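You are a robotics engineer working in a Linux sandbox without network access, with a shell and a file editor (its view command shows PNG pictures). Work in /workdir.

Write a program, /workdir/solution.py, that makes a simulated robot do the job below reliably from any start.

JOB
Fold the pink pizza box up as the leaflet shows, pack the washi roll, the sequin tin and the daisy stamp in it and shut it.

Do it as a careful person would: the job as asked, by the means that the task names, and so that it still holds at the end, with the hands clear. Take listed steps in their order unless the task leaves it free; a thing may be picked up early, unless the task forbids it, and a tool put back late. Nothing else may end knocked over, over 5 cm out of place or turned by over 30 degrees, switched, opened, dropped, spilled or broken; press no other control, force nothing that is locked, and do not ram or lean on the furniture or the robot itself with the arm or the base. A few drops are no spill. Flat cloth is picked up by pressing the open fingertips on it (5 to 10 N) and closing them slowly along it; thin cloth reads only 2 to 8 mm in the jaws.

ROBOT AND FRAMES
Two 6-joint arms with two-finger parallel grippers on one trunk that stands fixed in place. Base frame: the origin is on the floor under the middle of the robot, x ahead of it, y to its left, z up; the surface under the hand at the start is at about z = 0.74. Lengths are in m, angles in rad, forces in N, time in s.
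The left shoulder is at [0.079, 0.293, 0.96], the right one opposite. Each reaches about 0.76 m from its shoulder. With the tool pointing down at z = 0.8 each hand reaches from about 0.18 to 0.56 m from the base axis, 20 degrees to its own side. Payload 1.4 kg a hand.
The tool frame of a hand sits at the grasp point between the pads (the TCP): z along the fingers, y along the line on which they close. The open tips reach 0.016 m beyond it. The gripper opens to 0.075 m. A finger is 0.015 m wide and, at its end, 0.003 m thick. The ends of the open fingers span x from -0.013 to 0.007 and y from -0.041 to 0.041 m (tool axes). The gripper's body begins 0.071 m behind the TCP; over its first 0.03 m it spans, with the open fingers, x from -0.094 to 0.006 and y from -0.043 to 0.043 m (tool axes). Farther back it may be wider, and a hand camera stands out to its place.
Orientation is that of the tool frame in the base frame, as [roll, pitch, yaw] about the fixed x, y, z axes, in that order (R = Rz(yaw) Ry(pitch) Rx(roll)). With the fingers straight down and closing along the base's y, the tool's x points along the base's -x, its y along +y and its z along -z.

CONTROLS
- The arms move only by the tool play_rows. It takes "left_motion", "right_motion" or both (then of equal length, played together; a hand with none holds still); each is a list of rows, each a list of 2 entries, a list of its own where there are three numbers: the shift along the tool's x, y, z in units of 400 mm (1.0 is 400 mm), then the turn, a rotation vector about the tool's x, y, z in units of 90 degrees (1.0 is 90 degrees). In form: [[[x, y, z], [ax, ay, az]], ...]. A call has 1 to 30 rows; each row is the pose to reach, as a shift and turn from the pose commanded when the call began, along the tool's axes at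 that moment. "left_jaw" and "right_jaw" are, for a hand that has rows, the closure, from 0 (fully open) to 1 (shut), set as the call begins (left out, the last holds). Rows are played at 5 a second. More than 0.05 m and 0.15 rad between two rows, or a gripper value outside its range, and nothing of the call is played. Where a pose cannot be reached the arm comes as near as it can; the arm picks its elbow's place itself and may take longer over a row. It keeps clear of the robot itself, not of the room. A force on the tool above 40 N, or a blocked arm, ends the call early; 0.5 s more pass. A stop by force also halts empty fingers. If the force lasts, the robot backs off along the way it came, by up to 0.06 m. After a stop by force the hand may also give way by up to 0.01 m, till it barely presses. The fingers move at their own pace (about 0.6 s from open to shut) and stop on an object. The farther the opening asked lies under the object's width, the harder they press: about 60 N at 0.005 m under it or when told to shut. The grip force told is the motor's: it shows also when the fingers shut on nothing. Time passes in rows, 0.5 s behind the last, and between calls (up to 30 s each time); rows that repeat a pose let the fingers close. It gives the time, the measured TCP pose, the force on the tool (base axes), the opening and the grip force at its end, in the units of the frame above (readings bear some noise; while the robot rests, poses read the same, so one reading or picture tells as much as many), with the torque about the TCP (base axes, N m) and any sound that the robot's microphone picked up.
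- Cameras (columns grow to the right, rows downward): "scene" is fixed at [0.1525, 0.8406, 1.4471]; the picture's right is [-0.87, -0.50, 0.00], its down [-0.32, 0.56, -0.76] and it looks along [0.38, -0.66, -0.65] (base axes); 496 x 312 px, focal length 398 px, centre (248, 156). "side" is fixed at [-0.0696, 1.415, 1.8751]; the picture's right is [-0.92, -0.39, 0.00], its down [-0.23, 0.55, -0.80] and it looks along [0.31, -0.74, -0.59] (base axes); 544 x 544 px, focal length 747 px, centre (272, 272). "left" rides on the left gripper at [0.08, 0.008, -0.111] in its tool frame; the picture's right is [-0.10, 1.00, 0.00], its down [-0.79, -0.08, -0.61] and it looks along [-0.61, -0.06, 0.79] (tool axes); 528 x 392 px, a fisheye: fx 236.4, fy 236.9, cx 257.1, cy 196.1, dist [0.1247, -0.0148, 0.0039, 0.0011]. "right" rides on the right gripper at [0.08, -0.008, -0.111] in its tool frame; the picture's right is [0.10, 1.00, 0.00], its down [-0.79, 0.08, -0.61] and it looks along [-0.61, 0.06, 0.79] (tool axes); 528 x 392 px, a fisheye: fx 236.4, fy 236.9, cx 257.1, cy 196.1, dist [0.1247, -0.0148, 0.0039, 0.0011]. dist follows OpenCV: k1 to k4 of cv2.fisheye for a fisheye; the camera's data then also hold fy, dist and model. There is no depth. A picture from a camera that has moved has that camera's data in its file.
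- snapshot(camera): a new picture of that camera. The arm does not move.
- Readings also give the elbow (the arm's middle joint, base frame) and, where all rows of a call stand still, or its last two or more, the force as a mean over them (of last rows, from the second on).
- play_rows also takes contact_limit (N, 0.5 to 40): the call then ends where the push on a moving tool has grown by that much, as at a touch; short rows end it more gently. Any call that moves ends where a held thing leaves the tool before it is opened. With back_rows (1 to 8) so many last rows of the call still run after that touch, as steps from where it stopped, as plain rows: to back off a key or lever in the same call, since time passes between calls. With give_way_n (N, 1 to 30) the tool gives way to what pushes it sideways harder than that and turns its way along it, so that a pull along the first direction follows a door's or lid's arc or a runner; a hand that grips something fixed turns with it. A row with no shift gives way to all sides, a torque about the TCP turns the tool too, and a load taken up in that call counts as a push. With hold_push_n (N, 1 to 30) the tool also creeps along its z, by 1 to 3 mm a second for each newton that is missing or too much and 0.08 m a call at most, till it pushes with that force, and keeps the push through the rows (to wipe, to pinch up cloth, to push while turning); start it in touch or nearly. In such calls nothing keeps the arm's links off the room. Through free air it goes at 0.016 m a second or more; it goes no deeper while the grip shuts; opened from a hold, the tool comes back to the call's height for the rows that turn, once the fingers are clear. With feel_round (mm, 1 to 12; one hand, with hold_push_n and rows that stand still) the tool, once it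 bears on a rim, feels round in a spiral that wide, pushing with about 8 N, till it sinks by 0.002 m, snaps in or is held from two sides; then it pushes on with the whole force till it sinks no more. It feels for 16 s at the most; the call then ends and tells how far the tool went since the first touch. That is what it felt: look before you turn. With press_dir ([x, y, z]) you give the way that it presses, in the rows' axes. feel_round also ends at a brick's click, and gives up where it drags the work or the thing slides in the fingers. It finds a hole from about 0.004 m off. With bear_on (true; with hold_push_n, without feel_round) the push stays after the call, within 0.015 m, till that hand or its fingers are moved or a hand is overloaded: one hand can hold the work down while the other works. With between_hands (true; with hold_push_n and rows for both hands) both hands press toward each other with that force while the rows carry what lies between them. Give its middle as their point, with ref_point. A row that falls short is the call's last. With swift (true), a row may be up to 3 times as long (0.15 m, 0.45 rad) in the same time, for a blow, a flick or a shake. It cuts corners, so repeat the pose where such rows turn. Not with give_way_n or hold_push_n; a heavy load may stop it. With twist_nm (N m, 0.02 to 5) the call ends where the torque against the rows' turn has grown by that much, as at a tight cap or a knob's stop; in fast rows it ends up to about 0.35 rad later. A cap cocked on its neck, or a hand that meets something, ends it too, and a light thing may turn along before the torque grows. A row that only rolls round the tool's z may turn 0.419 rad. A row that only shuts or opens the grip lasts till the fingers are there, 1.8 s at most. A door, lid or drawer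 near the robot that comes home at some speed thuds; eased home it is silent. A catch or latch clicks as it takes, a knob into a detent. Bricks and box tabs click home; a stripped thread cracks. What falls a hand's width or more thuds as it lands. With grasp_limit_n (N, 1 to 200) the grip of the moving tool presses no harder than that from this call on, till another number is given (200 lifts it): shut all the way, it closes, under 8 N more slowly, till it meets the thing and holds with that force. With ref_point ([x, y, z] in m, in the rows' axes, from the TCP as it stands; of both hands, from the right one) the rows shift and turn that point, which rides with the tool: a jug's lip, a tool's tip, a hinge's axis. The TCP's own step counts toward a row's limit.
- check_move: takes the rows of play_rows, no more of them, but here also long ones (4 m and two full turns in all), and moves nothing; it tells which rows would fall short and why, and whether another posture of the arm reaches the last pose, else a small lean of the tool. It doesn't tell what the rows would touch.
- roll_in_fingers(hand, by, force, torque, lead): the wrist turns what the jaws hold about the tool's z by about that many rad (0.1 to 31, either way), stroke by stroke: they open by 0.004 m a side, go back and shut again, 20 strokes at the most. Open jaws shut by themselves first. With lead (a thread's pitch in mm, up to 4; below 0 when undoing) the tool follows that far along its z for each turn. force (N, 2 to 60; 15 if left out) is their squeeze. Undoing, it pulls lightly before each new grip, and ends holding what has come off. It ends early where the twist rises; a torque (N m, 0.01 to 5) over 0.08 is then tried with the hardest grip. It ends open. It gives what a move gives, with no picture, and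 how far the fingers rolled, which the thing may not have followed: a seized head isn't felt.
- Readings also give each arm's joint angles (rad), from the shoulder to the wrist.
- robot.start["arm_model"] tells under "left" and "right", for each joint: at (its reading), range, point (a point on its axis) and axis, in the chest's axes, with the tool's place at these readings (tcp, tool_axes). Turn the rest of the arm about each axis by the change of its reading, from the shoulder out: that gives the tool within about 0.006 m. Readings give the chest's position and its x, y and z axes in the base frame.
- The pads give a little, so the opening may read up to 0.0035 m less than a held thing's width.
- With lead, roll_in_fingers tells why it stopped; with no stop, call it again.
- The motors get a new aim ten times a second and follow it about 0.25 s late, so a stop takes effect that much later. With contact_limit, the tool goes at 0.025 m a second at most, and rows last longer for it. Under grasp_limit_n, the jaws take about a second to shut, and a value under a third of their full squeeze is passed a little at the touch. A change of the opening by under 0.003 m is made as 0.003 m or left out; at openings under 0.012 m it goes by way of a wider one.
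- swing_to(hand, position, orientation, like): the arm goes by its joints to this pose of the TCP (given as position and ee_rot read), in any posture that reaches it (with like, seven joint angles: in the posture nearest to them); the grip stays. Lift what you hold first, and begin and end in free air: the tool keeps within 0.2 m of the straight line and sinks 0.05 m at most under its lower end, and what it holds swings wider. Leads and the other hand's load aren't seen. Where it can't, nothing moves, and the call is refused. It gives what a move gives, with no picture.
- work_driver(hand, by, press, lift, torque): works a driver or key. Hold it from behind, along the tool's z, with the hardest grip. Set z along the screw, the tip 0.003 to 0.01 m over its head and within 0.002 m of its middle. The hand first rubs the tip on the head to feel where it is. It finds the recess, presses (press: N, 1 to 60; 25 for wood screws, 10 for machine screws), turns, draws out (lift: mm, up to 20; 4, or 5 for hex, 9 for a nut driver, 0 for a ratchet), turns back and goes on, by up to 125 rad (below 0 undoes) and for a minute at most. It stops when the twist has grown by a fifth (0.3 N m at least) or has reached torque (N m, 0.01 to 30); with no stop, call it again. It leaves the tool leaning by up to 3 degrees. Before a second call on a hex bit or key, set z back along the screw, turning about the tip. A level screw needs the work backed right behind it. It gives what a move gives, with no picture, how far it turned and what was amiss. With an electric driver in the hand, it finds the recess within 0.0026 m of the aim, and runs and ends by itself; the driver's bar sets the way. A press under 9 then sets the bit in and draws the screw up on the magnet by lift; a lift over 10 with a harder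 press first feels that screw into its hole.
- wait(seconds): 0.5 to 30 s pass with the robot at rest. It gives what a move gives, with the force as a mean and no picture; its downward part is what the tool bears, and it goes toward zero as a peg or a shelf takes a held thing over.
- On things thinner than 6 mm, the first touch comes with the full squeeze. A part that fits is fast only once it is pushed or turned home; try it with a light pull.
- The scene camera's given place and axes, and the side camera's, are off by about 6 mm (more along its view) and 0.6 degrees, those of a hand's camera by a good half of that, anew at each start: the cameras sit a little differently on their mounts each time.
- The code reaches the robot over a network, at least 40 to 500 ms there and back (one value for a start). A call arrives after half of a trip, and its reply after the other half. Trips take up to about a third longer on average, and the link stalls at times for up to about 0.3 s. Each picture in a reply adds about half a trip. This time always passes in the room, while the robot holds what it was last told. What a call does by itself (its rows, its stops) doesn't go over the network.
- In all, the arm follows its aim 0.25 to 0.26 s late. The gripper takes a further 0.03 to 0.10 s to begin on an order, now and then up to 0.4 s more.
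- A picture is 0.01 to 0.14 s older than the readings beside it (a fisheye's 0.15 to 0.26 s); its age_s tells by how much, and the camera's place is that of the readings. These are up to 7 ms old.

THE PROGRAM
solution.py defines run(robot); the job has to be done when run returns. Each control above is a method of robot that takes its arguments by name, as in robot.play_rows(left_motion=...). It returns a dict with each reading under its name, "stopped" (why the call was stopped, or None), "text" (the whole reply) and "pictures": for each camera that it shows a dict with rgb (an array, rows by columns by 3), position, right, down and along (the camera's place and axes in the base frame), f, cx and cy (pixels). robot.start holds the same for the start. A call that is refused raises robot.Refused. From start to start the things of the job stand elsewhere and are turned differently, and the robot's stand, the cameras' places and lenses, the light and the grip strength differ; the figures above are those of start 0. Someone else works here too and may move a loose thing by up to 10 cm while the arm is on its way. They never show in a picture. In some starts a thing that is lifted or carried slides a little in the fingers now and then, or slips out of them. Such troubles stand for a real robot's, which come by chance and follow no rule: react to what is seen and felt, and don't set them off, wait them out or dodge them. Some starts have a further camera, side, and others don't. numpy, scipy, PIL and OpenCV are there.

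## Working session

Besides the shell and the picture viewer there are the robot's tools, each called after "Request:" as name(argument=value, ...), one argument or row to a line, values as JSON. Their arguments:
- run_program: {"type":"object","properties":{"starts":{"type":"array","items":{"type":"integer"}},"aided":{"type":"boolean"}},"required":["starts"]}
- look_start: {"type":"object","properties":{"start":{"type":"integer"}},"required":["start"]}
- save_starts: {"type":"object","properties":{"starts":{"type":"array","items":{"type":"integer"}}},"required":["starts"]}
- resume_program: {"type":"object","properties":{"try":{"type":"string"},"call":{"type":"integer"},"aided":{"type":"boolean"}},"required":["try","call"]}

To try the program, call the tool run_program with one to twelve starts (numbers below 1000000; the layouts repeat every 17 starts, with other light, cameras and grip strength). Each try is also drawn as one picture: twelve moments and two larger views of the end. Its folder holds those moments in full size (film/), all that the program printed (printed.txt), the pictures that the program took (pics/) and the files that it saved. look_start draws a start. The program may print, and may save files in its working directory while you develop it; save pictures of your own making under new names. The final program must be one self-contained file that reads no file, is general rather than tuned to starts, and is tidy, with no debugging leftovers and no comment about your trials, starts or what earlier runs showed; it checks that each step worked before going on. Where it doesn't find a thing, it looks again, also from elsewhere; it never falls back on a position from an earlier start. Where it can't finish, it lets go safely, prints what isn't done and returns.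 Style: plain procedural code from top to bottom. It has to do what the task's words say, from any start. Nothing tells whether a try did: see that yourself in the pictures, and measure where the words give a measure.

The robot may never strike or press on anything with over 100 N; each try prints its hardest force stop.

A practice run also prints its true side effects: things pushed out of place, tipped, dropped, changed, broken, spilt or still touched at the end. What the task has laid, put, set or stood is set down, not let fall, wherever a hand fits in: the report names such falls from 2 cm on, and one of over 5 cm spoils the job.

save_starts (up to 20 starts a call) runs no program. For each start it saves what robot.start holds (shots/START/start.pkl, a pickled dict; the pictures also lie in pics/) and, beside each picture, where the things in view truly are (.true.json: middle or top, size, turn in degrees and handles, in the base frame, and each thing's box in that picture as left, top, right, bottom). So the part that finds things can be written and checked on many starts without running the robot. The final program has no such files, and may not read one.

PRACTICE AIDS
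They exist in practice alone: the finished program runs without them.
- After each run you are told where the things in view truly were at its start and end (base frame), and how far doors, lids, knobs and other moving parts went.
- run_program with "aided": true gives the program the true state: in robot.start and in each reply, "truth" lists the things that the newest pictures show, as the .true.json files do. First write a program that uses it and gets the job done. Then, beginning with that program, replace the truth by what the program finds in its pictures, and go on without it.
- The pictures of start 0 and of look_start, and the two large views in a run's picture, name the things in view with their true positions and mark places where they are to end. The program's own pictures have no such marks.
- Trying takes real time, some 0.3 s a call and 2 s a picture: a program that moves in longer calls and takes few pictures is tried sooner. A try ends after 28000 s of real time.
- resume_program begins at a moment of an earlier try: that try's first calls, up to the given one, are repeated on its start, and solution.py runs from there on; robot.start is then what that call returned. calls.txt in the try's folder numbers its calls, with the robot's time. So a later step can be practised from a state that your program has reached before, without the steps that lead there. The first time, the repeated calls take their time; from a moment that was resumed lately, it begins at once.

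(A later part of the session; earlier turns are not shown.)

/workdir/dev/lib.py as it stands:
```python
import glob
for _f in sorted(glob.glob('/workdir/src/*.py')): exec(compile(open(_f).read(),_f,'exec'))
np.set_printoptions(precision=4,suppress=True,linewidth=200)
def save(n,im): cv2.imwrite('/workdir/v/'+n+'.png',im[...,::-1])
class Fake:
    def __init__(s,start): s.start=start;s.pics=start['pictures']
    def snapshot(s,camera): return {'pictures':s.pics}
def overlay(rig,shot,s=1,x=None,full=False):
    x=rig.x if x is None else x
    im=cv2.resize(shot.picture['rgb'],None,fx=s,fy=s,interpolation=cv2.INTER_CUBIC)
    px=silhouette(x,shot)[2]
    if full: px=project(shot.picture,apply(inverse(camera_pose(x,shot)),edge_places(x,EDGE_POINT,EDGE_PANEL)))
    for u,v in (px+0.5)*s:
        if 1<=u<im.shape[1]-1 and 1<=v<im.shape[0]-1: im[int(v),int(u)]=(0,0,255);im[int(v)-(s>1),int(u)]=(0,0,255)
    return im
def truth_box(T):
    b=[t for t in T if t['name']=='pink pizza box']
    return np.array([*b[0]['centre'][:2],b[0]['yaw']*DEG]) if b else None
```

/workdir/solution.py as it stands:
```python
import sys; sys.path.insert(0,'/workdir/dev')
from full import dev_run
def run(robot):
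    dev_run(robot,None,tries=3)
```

```bash
cd /workdir && ls && wc -l src/*.py && cat dev/use.py && cat dev/build.py && cat dev/full.py
```

```text
dev
geo0.py
kin.py
old
pics
runs
shots
solution.py
src
start0
v
  160 src/10_arm.py
  132 src/20_state.py
  129 src/30_move.py
   78 src/40_box.py
  190 src/50_see.py
   51 src/60_hand.py
  133 src/62_look.py
   84 src/65_drag.py
  163 src/70_fold.py
  208 src/75_goods.py
  385 src/80_steps.py
   67 src/90_run.py
 1780 total
import sys,glob,pickle,os
# use.py [RUN STEP] [stop=N]
a=[x for x in sys.argv[1:] if '=' not in x];stop=[int(x[5:]) for x in sys.argv[1:] if x.startswith('stop=')]
res=None
if a:
    d=os.path.basename(glob.glob(f'/workdir/runs/{a[0]}*')[0]);res=(d,int(a[1]))
    print(d,pickle.load(open(f'/workdir/runs/{d}/mark_%02d.pkl'%res[1],'rb'))['n'])
open('/workdir/solution.py','w').write(f"import sys; sys.path.insert(0,'/workdir/dev')\nfrom full import dev_run\ndef run(robot):\n    dev_run(robot,{res},{','.join(x for x in sys.argv[1:] if '=' in x)})\n")
import glob
parts=[open(f).read().strip('\n') for f in sorted(glob.glob('/workdir/src/*.py'))]
open('/workdir/solution.py','w').write('\n\n\n'.join(parts)+'\n')
import sys,pickle,glob,inspect,io,contextlib,traceback
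import lib
from harness import *
import harness
class Spy2(Spy):
    def __getattr__(s,name):
        def f(**kw):
            s.n+=1
            fr=sys._getframe(1);st=[]
            while fr:
                if '/src/' in fr.f_code.co_filename: st.append((fr.f_code.co_name,fr.f_lineno))
                fr=fr.f_back
            e=dict(n=s.n,name=name,kw=kw,stack=st[::-1],rig=packrig(s.rig) if s.rig else None,r={})
            s.log.append(e)
            try: r=getattr(s.r,name)(**kw)
            except s.Refused as x:
                e['refused']=str(x);raise
            if 'truth' in r: s.truth=r['truth']
            s.t=r.get('time',s.t)
            odd=[k+': '+str(r[k])[:150] for k in r if not k.startswith(('left_','right_','chest','left joints','right joints')) and k not in ('time','text','pictures','truth','taken') and r[k] is not None]
            if odd: print('   [%d]'%s.n,odd)
            e['r']={k:v for k,v in r.items() if k!='text'}
            return r
        return f
harness.Spy=Spy2
_fit=lib.fit_box;_all=lib.fit_all;SH=[];CUR=[]
def fit_box(rig,shot):
    r=_fit(rig,shot);CUR.append(shot.camera[0]+'%02d'%min(99,r*100));return r
def fit_all(rig,shots,creases,search=None):
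    r=_all(rig,shots,creases,search);SH.append(''.join(CUR)+('' if r else '!'));CUR.clear();return r
lib.fit_box=fit_box;lib.fit_all=fit_all
def dev_run(robot,resume=None,stop=None,tries=None):
    if tries: lib.TRIES=tries
    open('src.py','w').write('\n\n'.join(open(f).read() for f in sorted(glob.glob('/workdir/src/*.py'))))
    out=open('trace.txt','w')
    rig=None
    with contextlib.redirect_stdout(out):
        rig=begin(robot,resume and (resume[0],'%02d'%resume[1]))
        res='all steps done'
        try:
            for k,(what,step) in enumerate(lib.STEPS):
                if resume and k<=resume[1]: continue
                ok=lib.do_step(rig,what,step)
                tell(rig,f'#{k} {what}:');print('      fits',' '.join(SH));SH.clear()
                d=packrig(rig);d['n']=rig.robot.n;pickle.dump(d,open('mark_%02d.pkl'%k,'wb'))
                if not ok:
                    res='FAILED '+what;lib.withdraw(rig);break
                if stop is not None and k>=stop: break
        except Exception:
            res='CRASH '+traceback.format_exc()[-600:];print(res)
        finally: finish(rig)
    out.close()
    print(res,'| retries:',sum(l.startswith('Tried') for l in open('trace.txt')))
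```

```bash
cd /workdir && cat src/10_arm.py src/20_state.py src/30_move.py src/40_box.py
```

```text
import re
from contextlib import suppress
from types import SimpleNamespace

import cv2
import numpy as np
from scipy.ndimage import gaussian_filter, map_coordinates
from scipy.spatial.transform import Rotation

MM = 0.001
DEG = np.pi / 180
TABLE = 0.74
HANDS = {"left": 1, "right": -1}
X, Y, Z = np.eye(3)


class Trouble(Exception):
    """A step could not be done."""


class Slip(Trouble):
    """The robot felt what it held leave the fingers."""


# ---------------------------------------------------------------- poses

def turn(axis, angle):
    """Rotation by an angle about a unit axis."""
    x, y, z = axis
    k = np.array([[0, -z, y], [z, 0, -x], [-y, x, 0]])
    return np.eye(3) + np.sin(angle) * k + (1 - np.cos(angle)) * k @ k


def spin(vector):
    """Rotation by a rotation vector."""
    angle = np.linalg.norm(vector)
    return turn(np.asarray(vector) / angle, angle) if angle > 1e-12 else np.eye(3)


def unspin(rot):
    return Rotation.from_matrix(rot).as_rotvec()


def unit(v):
    return np.asarray(v, float) / np.linalg.norm(v)


def pose(at=(0, 0, 0), rot=np.eye(3)):
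    m = np.eye(4)
    m[:3, :3], m[:3, 3] = rot, at
    return m


def inverse(m):
    return pose(-m[:3, :3].T @ m[:3, 3], m[:3, :3].T)


def apply(m, points):
    return np.asarray(points) @ m[:3, :3].T + m[:3, 3]


def nudge(six):
    return pose(six[:3], spin(six[3:]))


def shifted(m, by):
    return pose(m[:3, 3] + by, m[:3, :3])


def between(a, b, step=0.02, swing=0.1):
    """Poses on the straight way from a (left out) to b."""
    shift, twist = b[:3, 3] - a[:3, 3], unspin(a[:3, :3].T @ b[:3, :3])
    n = int(max(np.linalg.norm(shift) / step, np.linalg.norm(twist) / swing)) + 1
    return [pose(a[:3, 3] + shift * k / n, a[:3, :3] @ spin(twist * k / n)) for k in range(1, n + 1)]


def through(poses, step=0.02, swing=0.1):
    return [m for a, b in zip(poses, poses[1:]) for m in between(a, b, step, swing)]


# ---------------------------------------------------------------- the arms
# A hand's pose is that of the middle between its fingertips, with the tool's axes.

DOWN = np.diag([-1.0, 1, -1])
UPPER_ARM, FOREARM, WRIST_LINK = 0.264, np.array([0.245, 0, 0.06]), 0.074
WRIST_TO_TIP = np.array([0.044, 0, 0.1823])
TIP_TO_TCP = pose((0, 0, -0.016))
JOINT_RANGE = np.array([[-2.58, 3.01], [-1.53, 2.05], [0.25, 3.05], [-1.53, 1.53], [0.04, 3.1], [-2.05, 2.05]])
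LINK_MASSES = [(1, 1.47, (0, 0, 0.13)), (2, 0.98, (0.12, 0, 0.055)), (3, 0.47, (0.03, 0, -0.06)),
               (4, 0.4, (0, 0, -0.01)), (5, 0.55, (0.005, 0, 0.07))]
STIFFNESS = np.array([80.0, 80, 80, 10, 10, 10])
BACKLASH = np.array([0.003, 0.0012, 0.0004, 0.0008, 0.001, 0.002])


def arm_base(hand):
    return np.array([0.06, 0.3 * HANDS[hand], 0.96])


def links(hand, q):
    """Place and rotation of each joint's link, and the joints' axes."""
    side = HANDS[hand]
    r0 = turn(Z, -side * q[0])
    r1 = r0 @ turn(Y, q[1])
    r2 = r1 @ turn(Y, q[2] - np.pi / 2)
    r3 = r2 @ turn(Y, q[3] - np.pi / 2)
    r4 = r3 @ turn(X, side * (q[4] - np.pi / 2))
    r5 = r4 @ turn(Z, side * q[5]) @ DOWN
    p0 = arm_base(hand)
    p1 = p0 + r0[:, 0] * 0.02
    p2 = p1 + r1[:, 2] * UPPER_ARM
    p3 = p2 + r2 @ FOREARM
    p4 = p3 - r3[:, 2] * WRIST_LINK
    axes = np.array([-side * Z, r0[:, 1], r0[:, 1], r0[:, 1], side * r3[:, 0], side * r4[:, 2]])
    return np.array([p0, p1, p2, p3, p4, p4]), (r0, r1, r2, r3, r4, r5), axes


def forward(hand, q):
    places, rots, _ = links(hand, q)
    return pose(places[5] + rots[5] @ WRIST_TO_TIP, rots[5])


def jacobian(hand, q):
    """Speed of the fingertips for each joint."""
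    places, rots, axes = links(hand, q)
    return np.cross(axes, places[5] + rots[5] @ WRIST_TO_TIP - places).T


def weight_torques(hand, q):
    places, rots, axes = links(hand, q)
    torques = np.zeros(6)
    for link, mass, middle in LINK_MASSES:
        arm = places[link] + rots[link] @ middle - places[:link + 1]
        torques[:link + 1] += 9.81 * mass * (arm[:, 0] * axes[:link + 1, 1] - arm[:, 1] * axes[:link + 1, 0])
    return torques


def joints_for(hand, tip):
    """Joint angles for a pose; beyond reach, the elbow comes out under its range."""
    side = HANDS[hand]
    wrist = tip[:3, 3] - tip[:3, :3] @ WRIST_TO_TIP - arm_base(hand)
    heading = np.arctan2(wrist[1], wrist[0])
    m = turn(Z, -heading) @ tip[:3, :3] @ DOWN
    pitch, lean, roll = np.arctan2(m[0, 2], m[2, 2]), np.arcsin(np.clip(-m[1, 2], -1, 1)), np.arctan2(m[1, 0], m[1, 1])
    out = np.hypot(wrist[0], wrist[1]) - 0.02 + WRIST_LINK * np.sin(pitch)
    up = wrist[2] + WRIST_LINK * np.cos(pitch)
    fore = np.linalg.norm(FOREARM)
    cosine = (out ** 2 + up ** 2 - UPPER_ARM ** 2 - fore ** 2) / (2 * UPPER_ARM * fore)
    bend = np.arccos(np.clip(cosine, -1, 1)) - max(cosine - 1, 0)
    shoulder = np.arctan2(out, up) - np.arctan2(fore * np.sin(bend), UPPER_ARM + fore * np.cos(bend))
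    elbow = bend + np.arctan2(FOREARM[2], FOREARM[0])
    return np.array([-side * heading, shoulder, elbow, pitch - shoulder - elbow + np.pi,
                     np.pi / 2 + side * lean, side * roll])


def joint_room(hand, tip):
    """How far (rad) the tightest joint is from its end; a nearly straight elbow counts as tight."""
    q = joints_for(hand, tip)
    room = np.minimum(q - JOINT_RANGE[:, 0], JOINT_RANGE[:, 1] - q)
    room[2] = min(room[2], 0.5 * (q[2] - JOINT_RANGE[2, 0]))
    return room.min()
# ---------------------------------------------------------------- what is known
# One Kalman filter holds each arm's errors, the fixed cameras' errors, the box's place and its creases.

HINGES = ["left side", "right side", "left front ear", "right front ear", "left back ear", "right back ear",
          "front wall", "wall top", "inner wall", "back wall", "lid", "left wing", "right wing", "flap", "floor"]
ARM_ERRORS = {
    "zero": ([0, 0, 0, 0, 0, 0], [0.015, 0.015, 0.015, 0.025, 0.025, 0.025]),
    "sag": ([0.001, 0.0007, 0.0013, 0.006, 0.018, 0.005], [1e-5, 0.0006, 0.001, 0.005, 0.012, 0.005]),
    "base": ([0] * 6, [0.004] * 3 + [0.008] * 3),
    "mount": ([0] * 6, [0.003] * 3 + [0.006] * 3),
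    "drift": ([0] * 6, [0.0012] * 3 + [0.003] * 3)}
UNKNOWNS = {(hand, name): prior for hand in HANDS for name, prior in ARM_ERRORS.items()}
UNKNOWNS.update({camera: ([0] * 6, [0.007] * 3 + [0.011] * 3) for camera in ("scene", "side")})
UNKNOWNS["box"] = ([0] * 3, [0.02, 0.02, 0.1])
UNKNOWNS.update({hinge: ([0], [0.1 * DEG]) for hinge in HINGES})
ENDS = np.cumsum([len(mean) for mean, _ in UNKNOWNS.values()])
SLOT = {key: np.arange(end - len(mean), end) for (key, (mean, _)), end in zip(UNKNOWNS.items(), ENDS)}
HINGE_SLOTS = np.concatenate([SLOT[hinge] for hinge in HINGES])


def read_tcp(reply, hand):
    return pose(reply[hand + "_position"], Rotation.from_euler("xyz", reply[hand + "_ee_rot"]).as_matrix())


def given_camera(picture):
    return pose(picture["position"], np.array([picture["right"], picture["down"], picture["along"]]).T)


def new_rig(robot):
    start = robot.start
    rig = SimpleNamespace(robot=robot, reply=start, ordered={}, heading={}, mount={}, aim={}, jaw={}, push={}, things={},
                          shapes=[], heard="")
    rig.x = np.concatenate([mean for mean, _ in UNKNOWNS.values()]).astype(float)
    rig.cov = np.diag(np.concatenate([spread for _, spread in UNKNOWNS.values()]) ** 2)
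    rig.fixed_cameras = [name for name in ("scene", "side") if name in start["pictures"]]
    for hand in HANDS:
        rig.ordered[hand] = read_tcp(start, hand)
        rig.heading[hand] = np.zeros(6)
        rig.jaw[hand] = 0.0
        rig.push[hand] = np.zeros(3)
        rig.mount[hand] = TIP_TO_TCP @ inverse(rig.ordered[hand]) @ given_camera(start["pictures"][hand])
        rig.aim[hand] = tip_pose(rig, hand)
    return rig


def read_joints(rig, hand):
    return joints_for(hand, read_tcp(rig.reply, hand) @ inverse(TIP_TO_TCP))


def base_error(x, hand):
    about = pose(arm_base(hand))
    return about @ nudge(x[SLOT[hand, "base"]]) @ inverse(about)


def joint_error(x, hand, q, heading, push):
    load = weight_torques(hand, q) - jacobian(hand, q).T @ push
    return x[SLOT[hand, "zero"]] + x[SLOT[hand, "sag"]] * load - BACKLASH * heading


def true_tip(x, hand, q, heading, push):
    tip = base_error(x, hand) @ forward(hand, q + joint_error(x, hand, q, heading, push))
    drift = x[SLOT[hand, "drift"]]
    return pose(tip[:3, 3] + drift[:3], spin(drift[3:]) @ tip[:3, :3])


def tip_pose(rig, hand):
    """Where the fingertips truly are."""
    return true_tip(rig.x, hand, read_joints(rig, hand), rig.heading[hand], rig.push[hand])


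def motor_angles(rig, hand, tip, push):
    """What the joints read when the fingertips truly have this pose."""
    drift = rig.x[SLOT[hand, "drift"]]
    tip = pose(tip[:3, 3] - drift[:3], spin(-drift[3:]) @ tip[:3, :3])
    q = joints_for(hand, inverse(base_error(rig.x, hand)) @ tip)
    return q - joint_error(rig.x, hand, q, 0, push)


def box_pose(x):
    """The box's frame: on the table under the middle of its floor, y toward the lid."""
    px, py, yaw = x[SLOT["box"]]
    return pose((px, py, TABLE), turn(Z, yaw))


def crease(rig, hinge):
    """A crease's angle in degrees."""
    return float(rig.x[SLOT[hinge][0]]) / DEG


def on_box(rig, x, y, z):
    """The place in the room of a point given in mm in the box's frame."""
    return apply(box_pose(rig.x), np.array([x, y, z]) * MM)


def bent(rig, angles, place=None):
    """The unknowns with some creases at other angles, and perhaps the box at another place (angles in degrees)."""
    x = rig.x.copy()
    for hinge, angle in angles.items():
        x[SLOT[hinge]] = angle * DEG
    if place is not None:
        x[SLOT["box"]] += way_to(rig, place)
    return x


def way_to(rig, place):
    """Shift and shortest turn from where the box lies to a place (x, y, yaw in degrees)."""
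    way = np.array(place) * (1, 1, DEG) - rig.x[SLOT["box"]]
    way[2] = (way[2] + np.pi) % (2 * np.pi) - np.pi
    return way


def forget(rig, key, spread, value=None):
    """Make something uncertain again, around a new value if one is given."""
    slot = SLOT[key]
    rig.cov[slot, :] = 0
    rig.cov[:, slot] = 0
    rig.cov[slot, slot] = np.square(spread)
    if value is not None:
        rig.x[slot] = value


def loosen(rig, key, spread):
    rig.cov[SLOT[key], SLOT[key]] += np.square(spread)


def fade_drift(rig, hand, keep):
    """What a picture showed of an arm's leftover error holds less the farther the arm moves."""
    slot = SLOT[hand, "drift"]
    rig.x[slot] *= keep
    rig.cov[slot, :] *= keep
    rig.cov[:, slot] *= keep
    loosen(rig, (hand, "drift"), np.array(ARM_ERRORS["drift"][1]) * np.sqrt(1 - keep ** 2))
# ---------------------------------------------------------------- moving

NO_PUSH = np.zeros(3)


def dead_band(hand, q):
    """How far each joint trails its order through friction."""
    return np.array([0.007, 0.014, 0.014, 0.014, 0.013, 0.013]) + [0, 0.001, 0, 0, 0, 0] * np.abs(weight_torques(hand, q))


def blend(a, b, share):
    twist = unspin(a[:3, :3].T @ b[:3, :3])
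    return pose(a[:3, 3] + share * (b[:3, 3] - a[:3, 3]), a[:3, :3] @ spin(share * twist))


def ask(rig, control, **arguments):
    """Use one of the robot's controls, and keep what its microphone heard."""
    reply = getattr(rig.robot, control)(**arguments)
    rig.heard += reply.get("heard") or ""
    return reply


def play(rig, orders, jaws=None, **options):
    """Send TCP poses to the robot as rows, both hands in step."""
    count = max(len(path) for path in orders.values())
    paths = {hand: [rig.ordered[hand]] + path + path[-1:] * (count - len(path)) for hand, path in orders.items()}
    steps = []
    for i in range(count):
        parts = max(len(between(path[i], path[i + 1], 0.048, 0.145)) for path in paths.values())
        for k in range(1, parts + 1):
            steps.append({hand: blend(path[i], path[i + 1], k / parts) for hand, path in paths.items()})
    for first in range(0, len(steps), 30):
        batch = steps[first:first + 30]
        call = dict(options)
        for hand in paths:
            back = inverse(rig.ordered[hand])
            rows = [back @ step[hand] for step in batch]
            call[hand + "_motion"] = [[(m[:3, 3] / 0.4).tolist(), (unspin(m[:3, :3]) / (np.pi / 2)).tolist()] for m in rows]
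            if jaws and hand in jaws:
                call[hand + "_jaw"] = rig.jaw[hand] = float(jaws[hand])
        rig.reply = ask(rig, "play_rows", **call)
        stop = rig.reply["stopped"]
        short = next((f"{key}: {text}" for key, text in rig.reply.items() if "out of reach" in key), None)
        rig.ordered.update(batch[int(re.search(r"row (\d+)", short)[1]) - 1 if short else -1])
        if stop:
            rig.ordered = {hand: read_tcp(rig.reply, hand) for hand in HANDS}
        if stop or short:
            for hand in HANDS:
                rig.aim[hand], rig.push[hand] = reachable(hand, tip_pose(rig, hand)), NO_PUSH
            raise (Slip if "left the tool" in (stop or "") else Trouble)(f"a move ended early ({stop or short})")


def follow(rig, paths, pushes=None, jaws=None, rest=1, **options):
    """Move the fingertips through poses, one a row, leading each joint by its friction.

    pushes gives a hand a force (base axes) to bear on what it touches: one to build up to, or one a row."""
    orders = {}
    for hand, path in paths.items():
        before = start = motor_angles(rig, hand, rig.aim[hand], rig.push[hand])
        forces = np.asarray((pushes or {}).get(hand, rig.push[hand]), float)
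        if forces.ndim == 1:
            path = path + path[-1:] * (int(np.linalg.norm(forces - rig.push[hand]) / 2.5) - len(path))
            forces = np.linspace(rig.push[hand], forces, len(path) + 1)[1:]
        orders[hand] = []
        last = joints_for(hand, rig.aim[hand])
        for tip, force in zip(path, forces):
            if joint_room(hand, tip) < -0.02:
                raise Trouble(f"the {hand} arm can't reach {np.round(tip[:3, 3], 3)}")
            q, plain = motor_angles(rig, hand, tip, force), joints_for(hand, tip)
            heading = rig.heading[hand] = np.clip(rig.heading[hand] + (plain - last) / 0.002, -1, 1)
            lead = heading * (dead_band(hand, q) + BACKLASH) + jacobian(hand, q).T @ force / STIFFNESS
            ordered = np.clip(q + lead, JOINT_RANGE[:, 0] + 0.01, JOINT_RANGE[:, 1] - 0.01)
            orders[hand].append(forward(hand, ordered) @ TIP_TO_TCP)
            before, last = q, plain
        orders[hand] += orders[hand][-1:] * rest
        rig.aim[hand], rig.push[hand] = path[-1], forces[-1]
        fade_drift(rig, hand, np.exp(-np.linalg.norm(before - start)))
    play(rig, orders, jaws, **options)


def go(rig, hand, *poses, jaw=None, push=None, step=0.02, swing=0.1, **options):
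    """Move one hand along straight lines through the poses."""
    follow(rig, {hand: through([rig.aim[hand], *poses], step, swing)},
           None if push is None else {hand: push}, None if jaw is None else {hand: jaw}, **options)


def bear(rig, **pushes):
    """Change what the hands push with, where they are."""
    follow(rig, {hand: [rig.aim[hand]] for hand in pushes}, pushes)


def pause(rig, seconds):
    rig.reply = ask(rig, "wait", seconds=seconds)


def arc_by_joints(hand, a, b):
    """Poses from a (left out) to b with all joints turning evenly."""
    qa, qb = joints_for(hand, a), joints_for(hand, b)
    count = int(max(np.abs(qb - qa).max() / 0.11, np.linalg.norm(b[:3, 3] - a[:3, 3]) / 0.03)) + 1
    return [forward(hand, qa + (qb - qa) * k / count) for k in range(1, count + 1)]


def reachable(hand, tip):
    """The pose itself, or one near it where a joint would run out."""
    margin = np.array([0.02, 0.02, 0.04, 0.02, 0.02, 0.02])
    return forward(hand, np.clip(joints_for(hand, tip), JOINT_RANGE[:, 0] + margin, JOINT_RANGE[:, 1] - margin))


def raised(hand, tip, height):
    """The same pose, no lower than a height over the table."""
    return reachable(hand, shifted(tip, Z * max(TABLE + height - tip[2, 3], 0)))


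def travel_path(rig, hand, tip, height):
    """Up to a height over the table, across and down to a pose."""
    a, b = raised(hand, rig.aim[hand], height), raised(hand, tip, height)
    across = [raised(hand, m, height) for m in arc_by_joints(hand, a, b)]
    return [reachable(hand, m) for m in between(rig.aim[hand], a, 0.02) + across + between(b, tip, 0.02)]


def travel(rig, height=0.09, jaws=None, **tips):
    follow(rig, {hand: travel_path(rig, hand, tip, height) for hand, tip in tips.items()}, jaws=jaws, rest=2)


def reorder(rig, hand):
    """Order the hand's pose afresh. Rows count from the last order, which is in doubt after a move has ended early."""
    ordered = rig.ordered[hand]
    rig.reply = ask(rig, "swing_to", hand=hand, position=ordered[:3, 3].tolist(), like=rig.reply[hand + "_joint angles"],
                    orientation=Rotation.from_matrix(ordered[:3, :3]).as_euler("xyz").tolist())
# ---------------------------------------------------------------- the box
# Panels of the flat blank in mm: parent, a point of the crease, the crease's axis, the outline.

BOARD = 0.0028


def both_sides(name, parent, pivot, axis, outline):
    mirrored = [(-x, y) for x, y in outline[::-1]]
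    parents = [side + " " + parent if parent == "side" else parent for side in ("right", "left")]
    return {"right " + name: (parents[0], pivot, axis, outline),
            "left " + name: (parents[1], (-pivot[0], pivot[1]), (axis[0], -axis[1]), mirrored)}


def symmetric(half):
    return half + [(-x, y) for x, y in half[::-1]]


PANELS = {
    "floor": ("table", (0, -70.6), (1, 0), symmetric([(76.5, -69.2), (76.5, 69.2)])),
    **both_sides("side", "floor", (76.5, 0), (0, -1), [(76.5, -65.8), (124.8, -65.8), (124.8, 65.8), (76.5, 65.8)]),
    **both_sides("front ear", "side", (0, -65.8), (-1, 0),
                 [(79.5, -65.8), (79.5, -124.5), (113, -124.5), (123, -105.5), (123, -65.8)]),
    **both_sides("back ear", "side", (0, 65.8), (1, 0),
                 [(79.5, 65.8), (123, 65.8), (123, 101), (113, 120.5), (79.5, 120.5)]),
    "front wall": ("floor", (0, -69.2), (-1, 0), symmetric([(77.7, -117.1), (77.7, -69.2)])),
    "wall top": ("front wall", (0, -117.1), (-1, 0), symmetric([(74.4, -123.8), (74.4, -117.1)])),
    "inner wall": ("wall top", (0, -123.8), (-1, 0), symmetric([(72, -169.3), (74.4, -123.8)])),
    "back wall": ("floor", (0, 69.2), (1, 0), symmetric([(76.5, 69.2), (76.5, 117)])),
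    "lid": ("back wall", (0, 117), (1, 0), symmetric([(72.3, 117), (72.3, 245.8)])),
    **both_sides("wing", "lid", (71.7, 0), (0, -1),
                 [(72.3, 123), (84, 129.5), (94, 139.5), (104, 152.5), (112.5, 168), (112.5, 222.5), (72.3, 238)]),
    "flap": ("lid", (0, 245.8), (1, 0), symmetric([(68.5, 245.8), (56.5, 284.5)]))}
OUTLINES = {name: np.array([(x, y, 0) for x, y in panel[3]]) * MM for name, panel in PANELS.items()}


def panel_poses(angles):
    """For crease angles (rad, by name): where each panel's flat outline stands in the box's frame."""
    poses = {}
    for name, (parent, pivot, axis, _) in PANELS.items():
        at, rot = np.array([*pivot, 0]) * MM, turn((*axis, 0), angles[name])
        poses[name] = poses.get(parent, pose((0, 0, BOARD / 2))) @ pose(at - rot @ at, rot)
    return poses


def placed_panels(x):
    frame = box_pose(x)
    return {name: frame @ m for name, m in panel_poses(dict(zip(HINGES, x[HINGE_SLOTS]))).items()}


def edge_samples():
    """Points along the panels' outlines: panel, place, direction along the edge."""
    samples = []
    for number, outline in enumerate(OUTLINES.values()):
        for a, b in zip(outline, np.roll(outline, -1, 0)):
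            length = np.linalg.norm(b - a)
            count = int((length - 0.004) / 0.004)
            for s in np.linspace(0.002, length - 0.002, count + 2)[1:-1] if length > 0.009 else ():
                samples.append((number, a + (b - a) * s / length, (b - a) / length))
    return [np.array(column) for column in zip(*samples)]


EDGE_PANEL, EDGE_POINT, EDGE_ALONG = edge_samples()


def first_hit(panels, origin, directions):
    """For rays from one point: distance to the nearest panel (inf for none) and that panel's number."""
    nearest, which = np.full(len(directions), np.inf), np.full(len(directions), -1)
    for number, (name, outline) in enumerate(OUTLINES.items()):
        back = inverse(panels[name])
        start, ways = apply(back, origin), directions @ back[:3, :3].T
        sides = np.roll(outline, -1, 0) - outline
        outward = np.c_[sides[:, 1], -sides[:, 0]] / np.linalg.norm(sides, axis=1)[:, None]
        for face in (-BOARD / 2, 0, BOARD / 2):
            far = (face - start[2]) / (ways[:, 2] + 1e-12)
            spots = start[:2] + far[:, None] * ways[:, :2]
            inside = (spots @ outward.T - (outline[:, :2] * outward).sum(1) < 0).all(1) & (far > 0) & (far < nearest)
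            nearest[inside], which[inside] = far[inside], number
    return nearest, which
```

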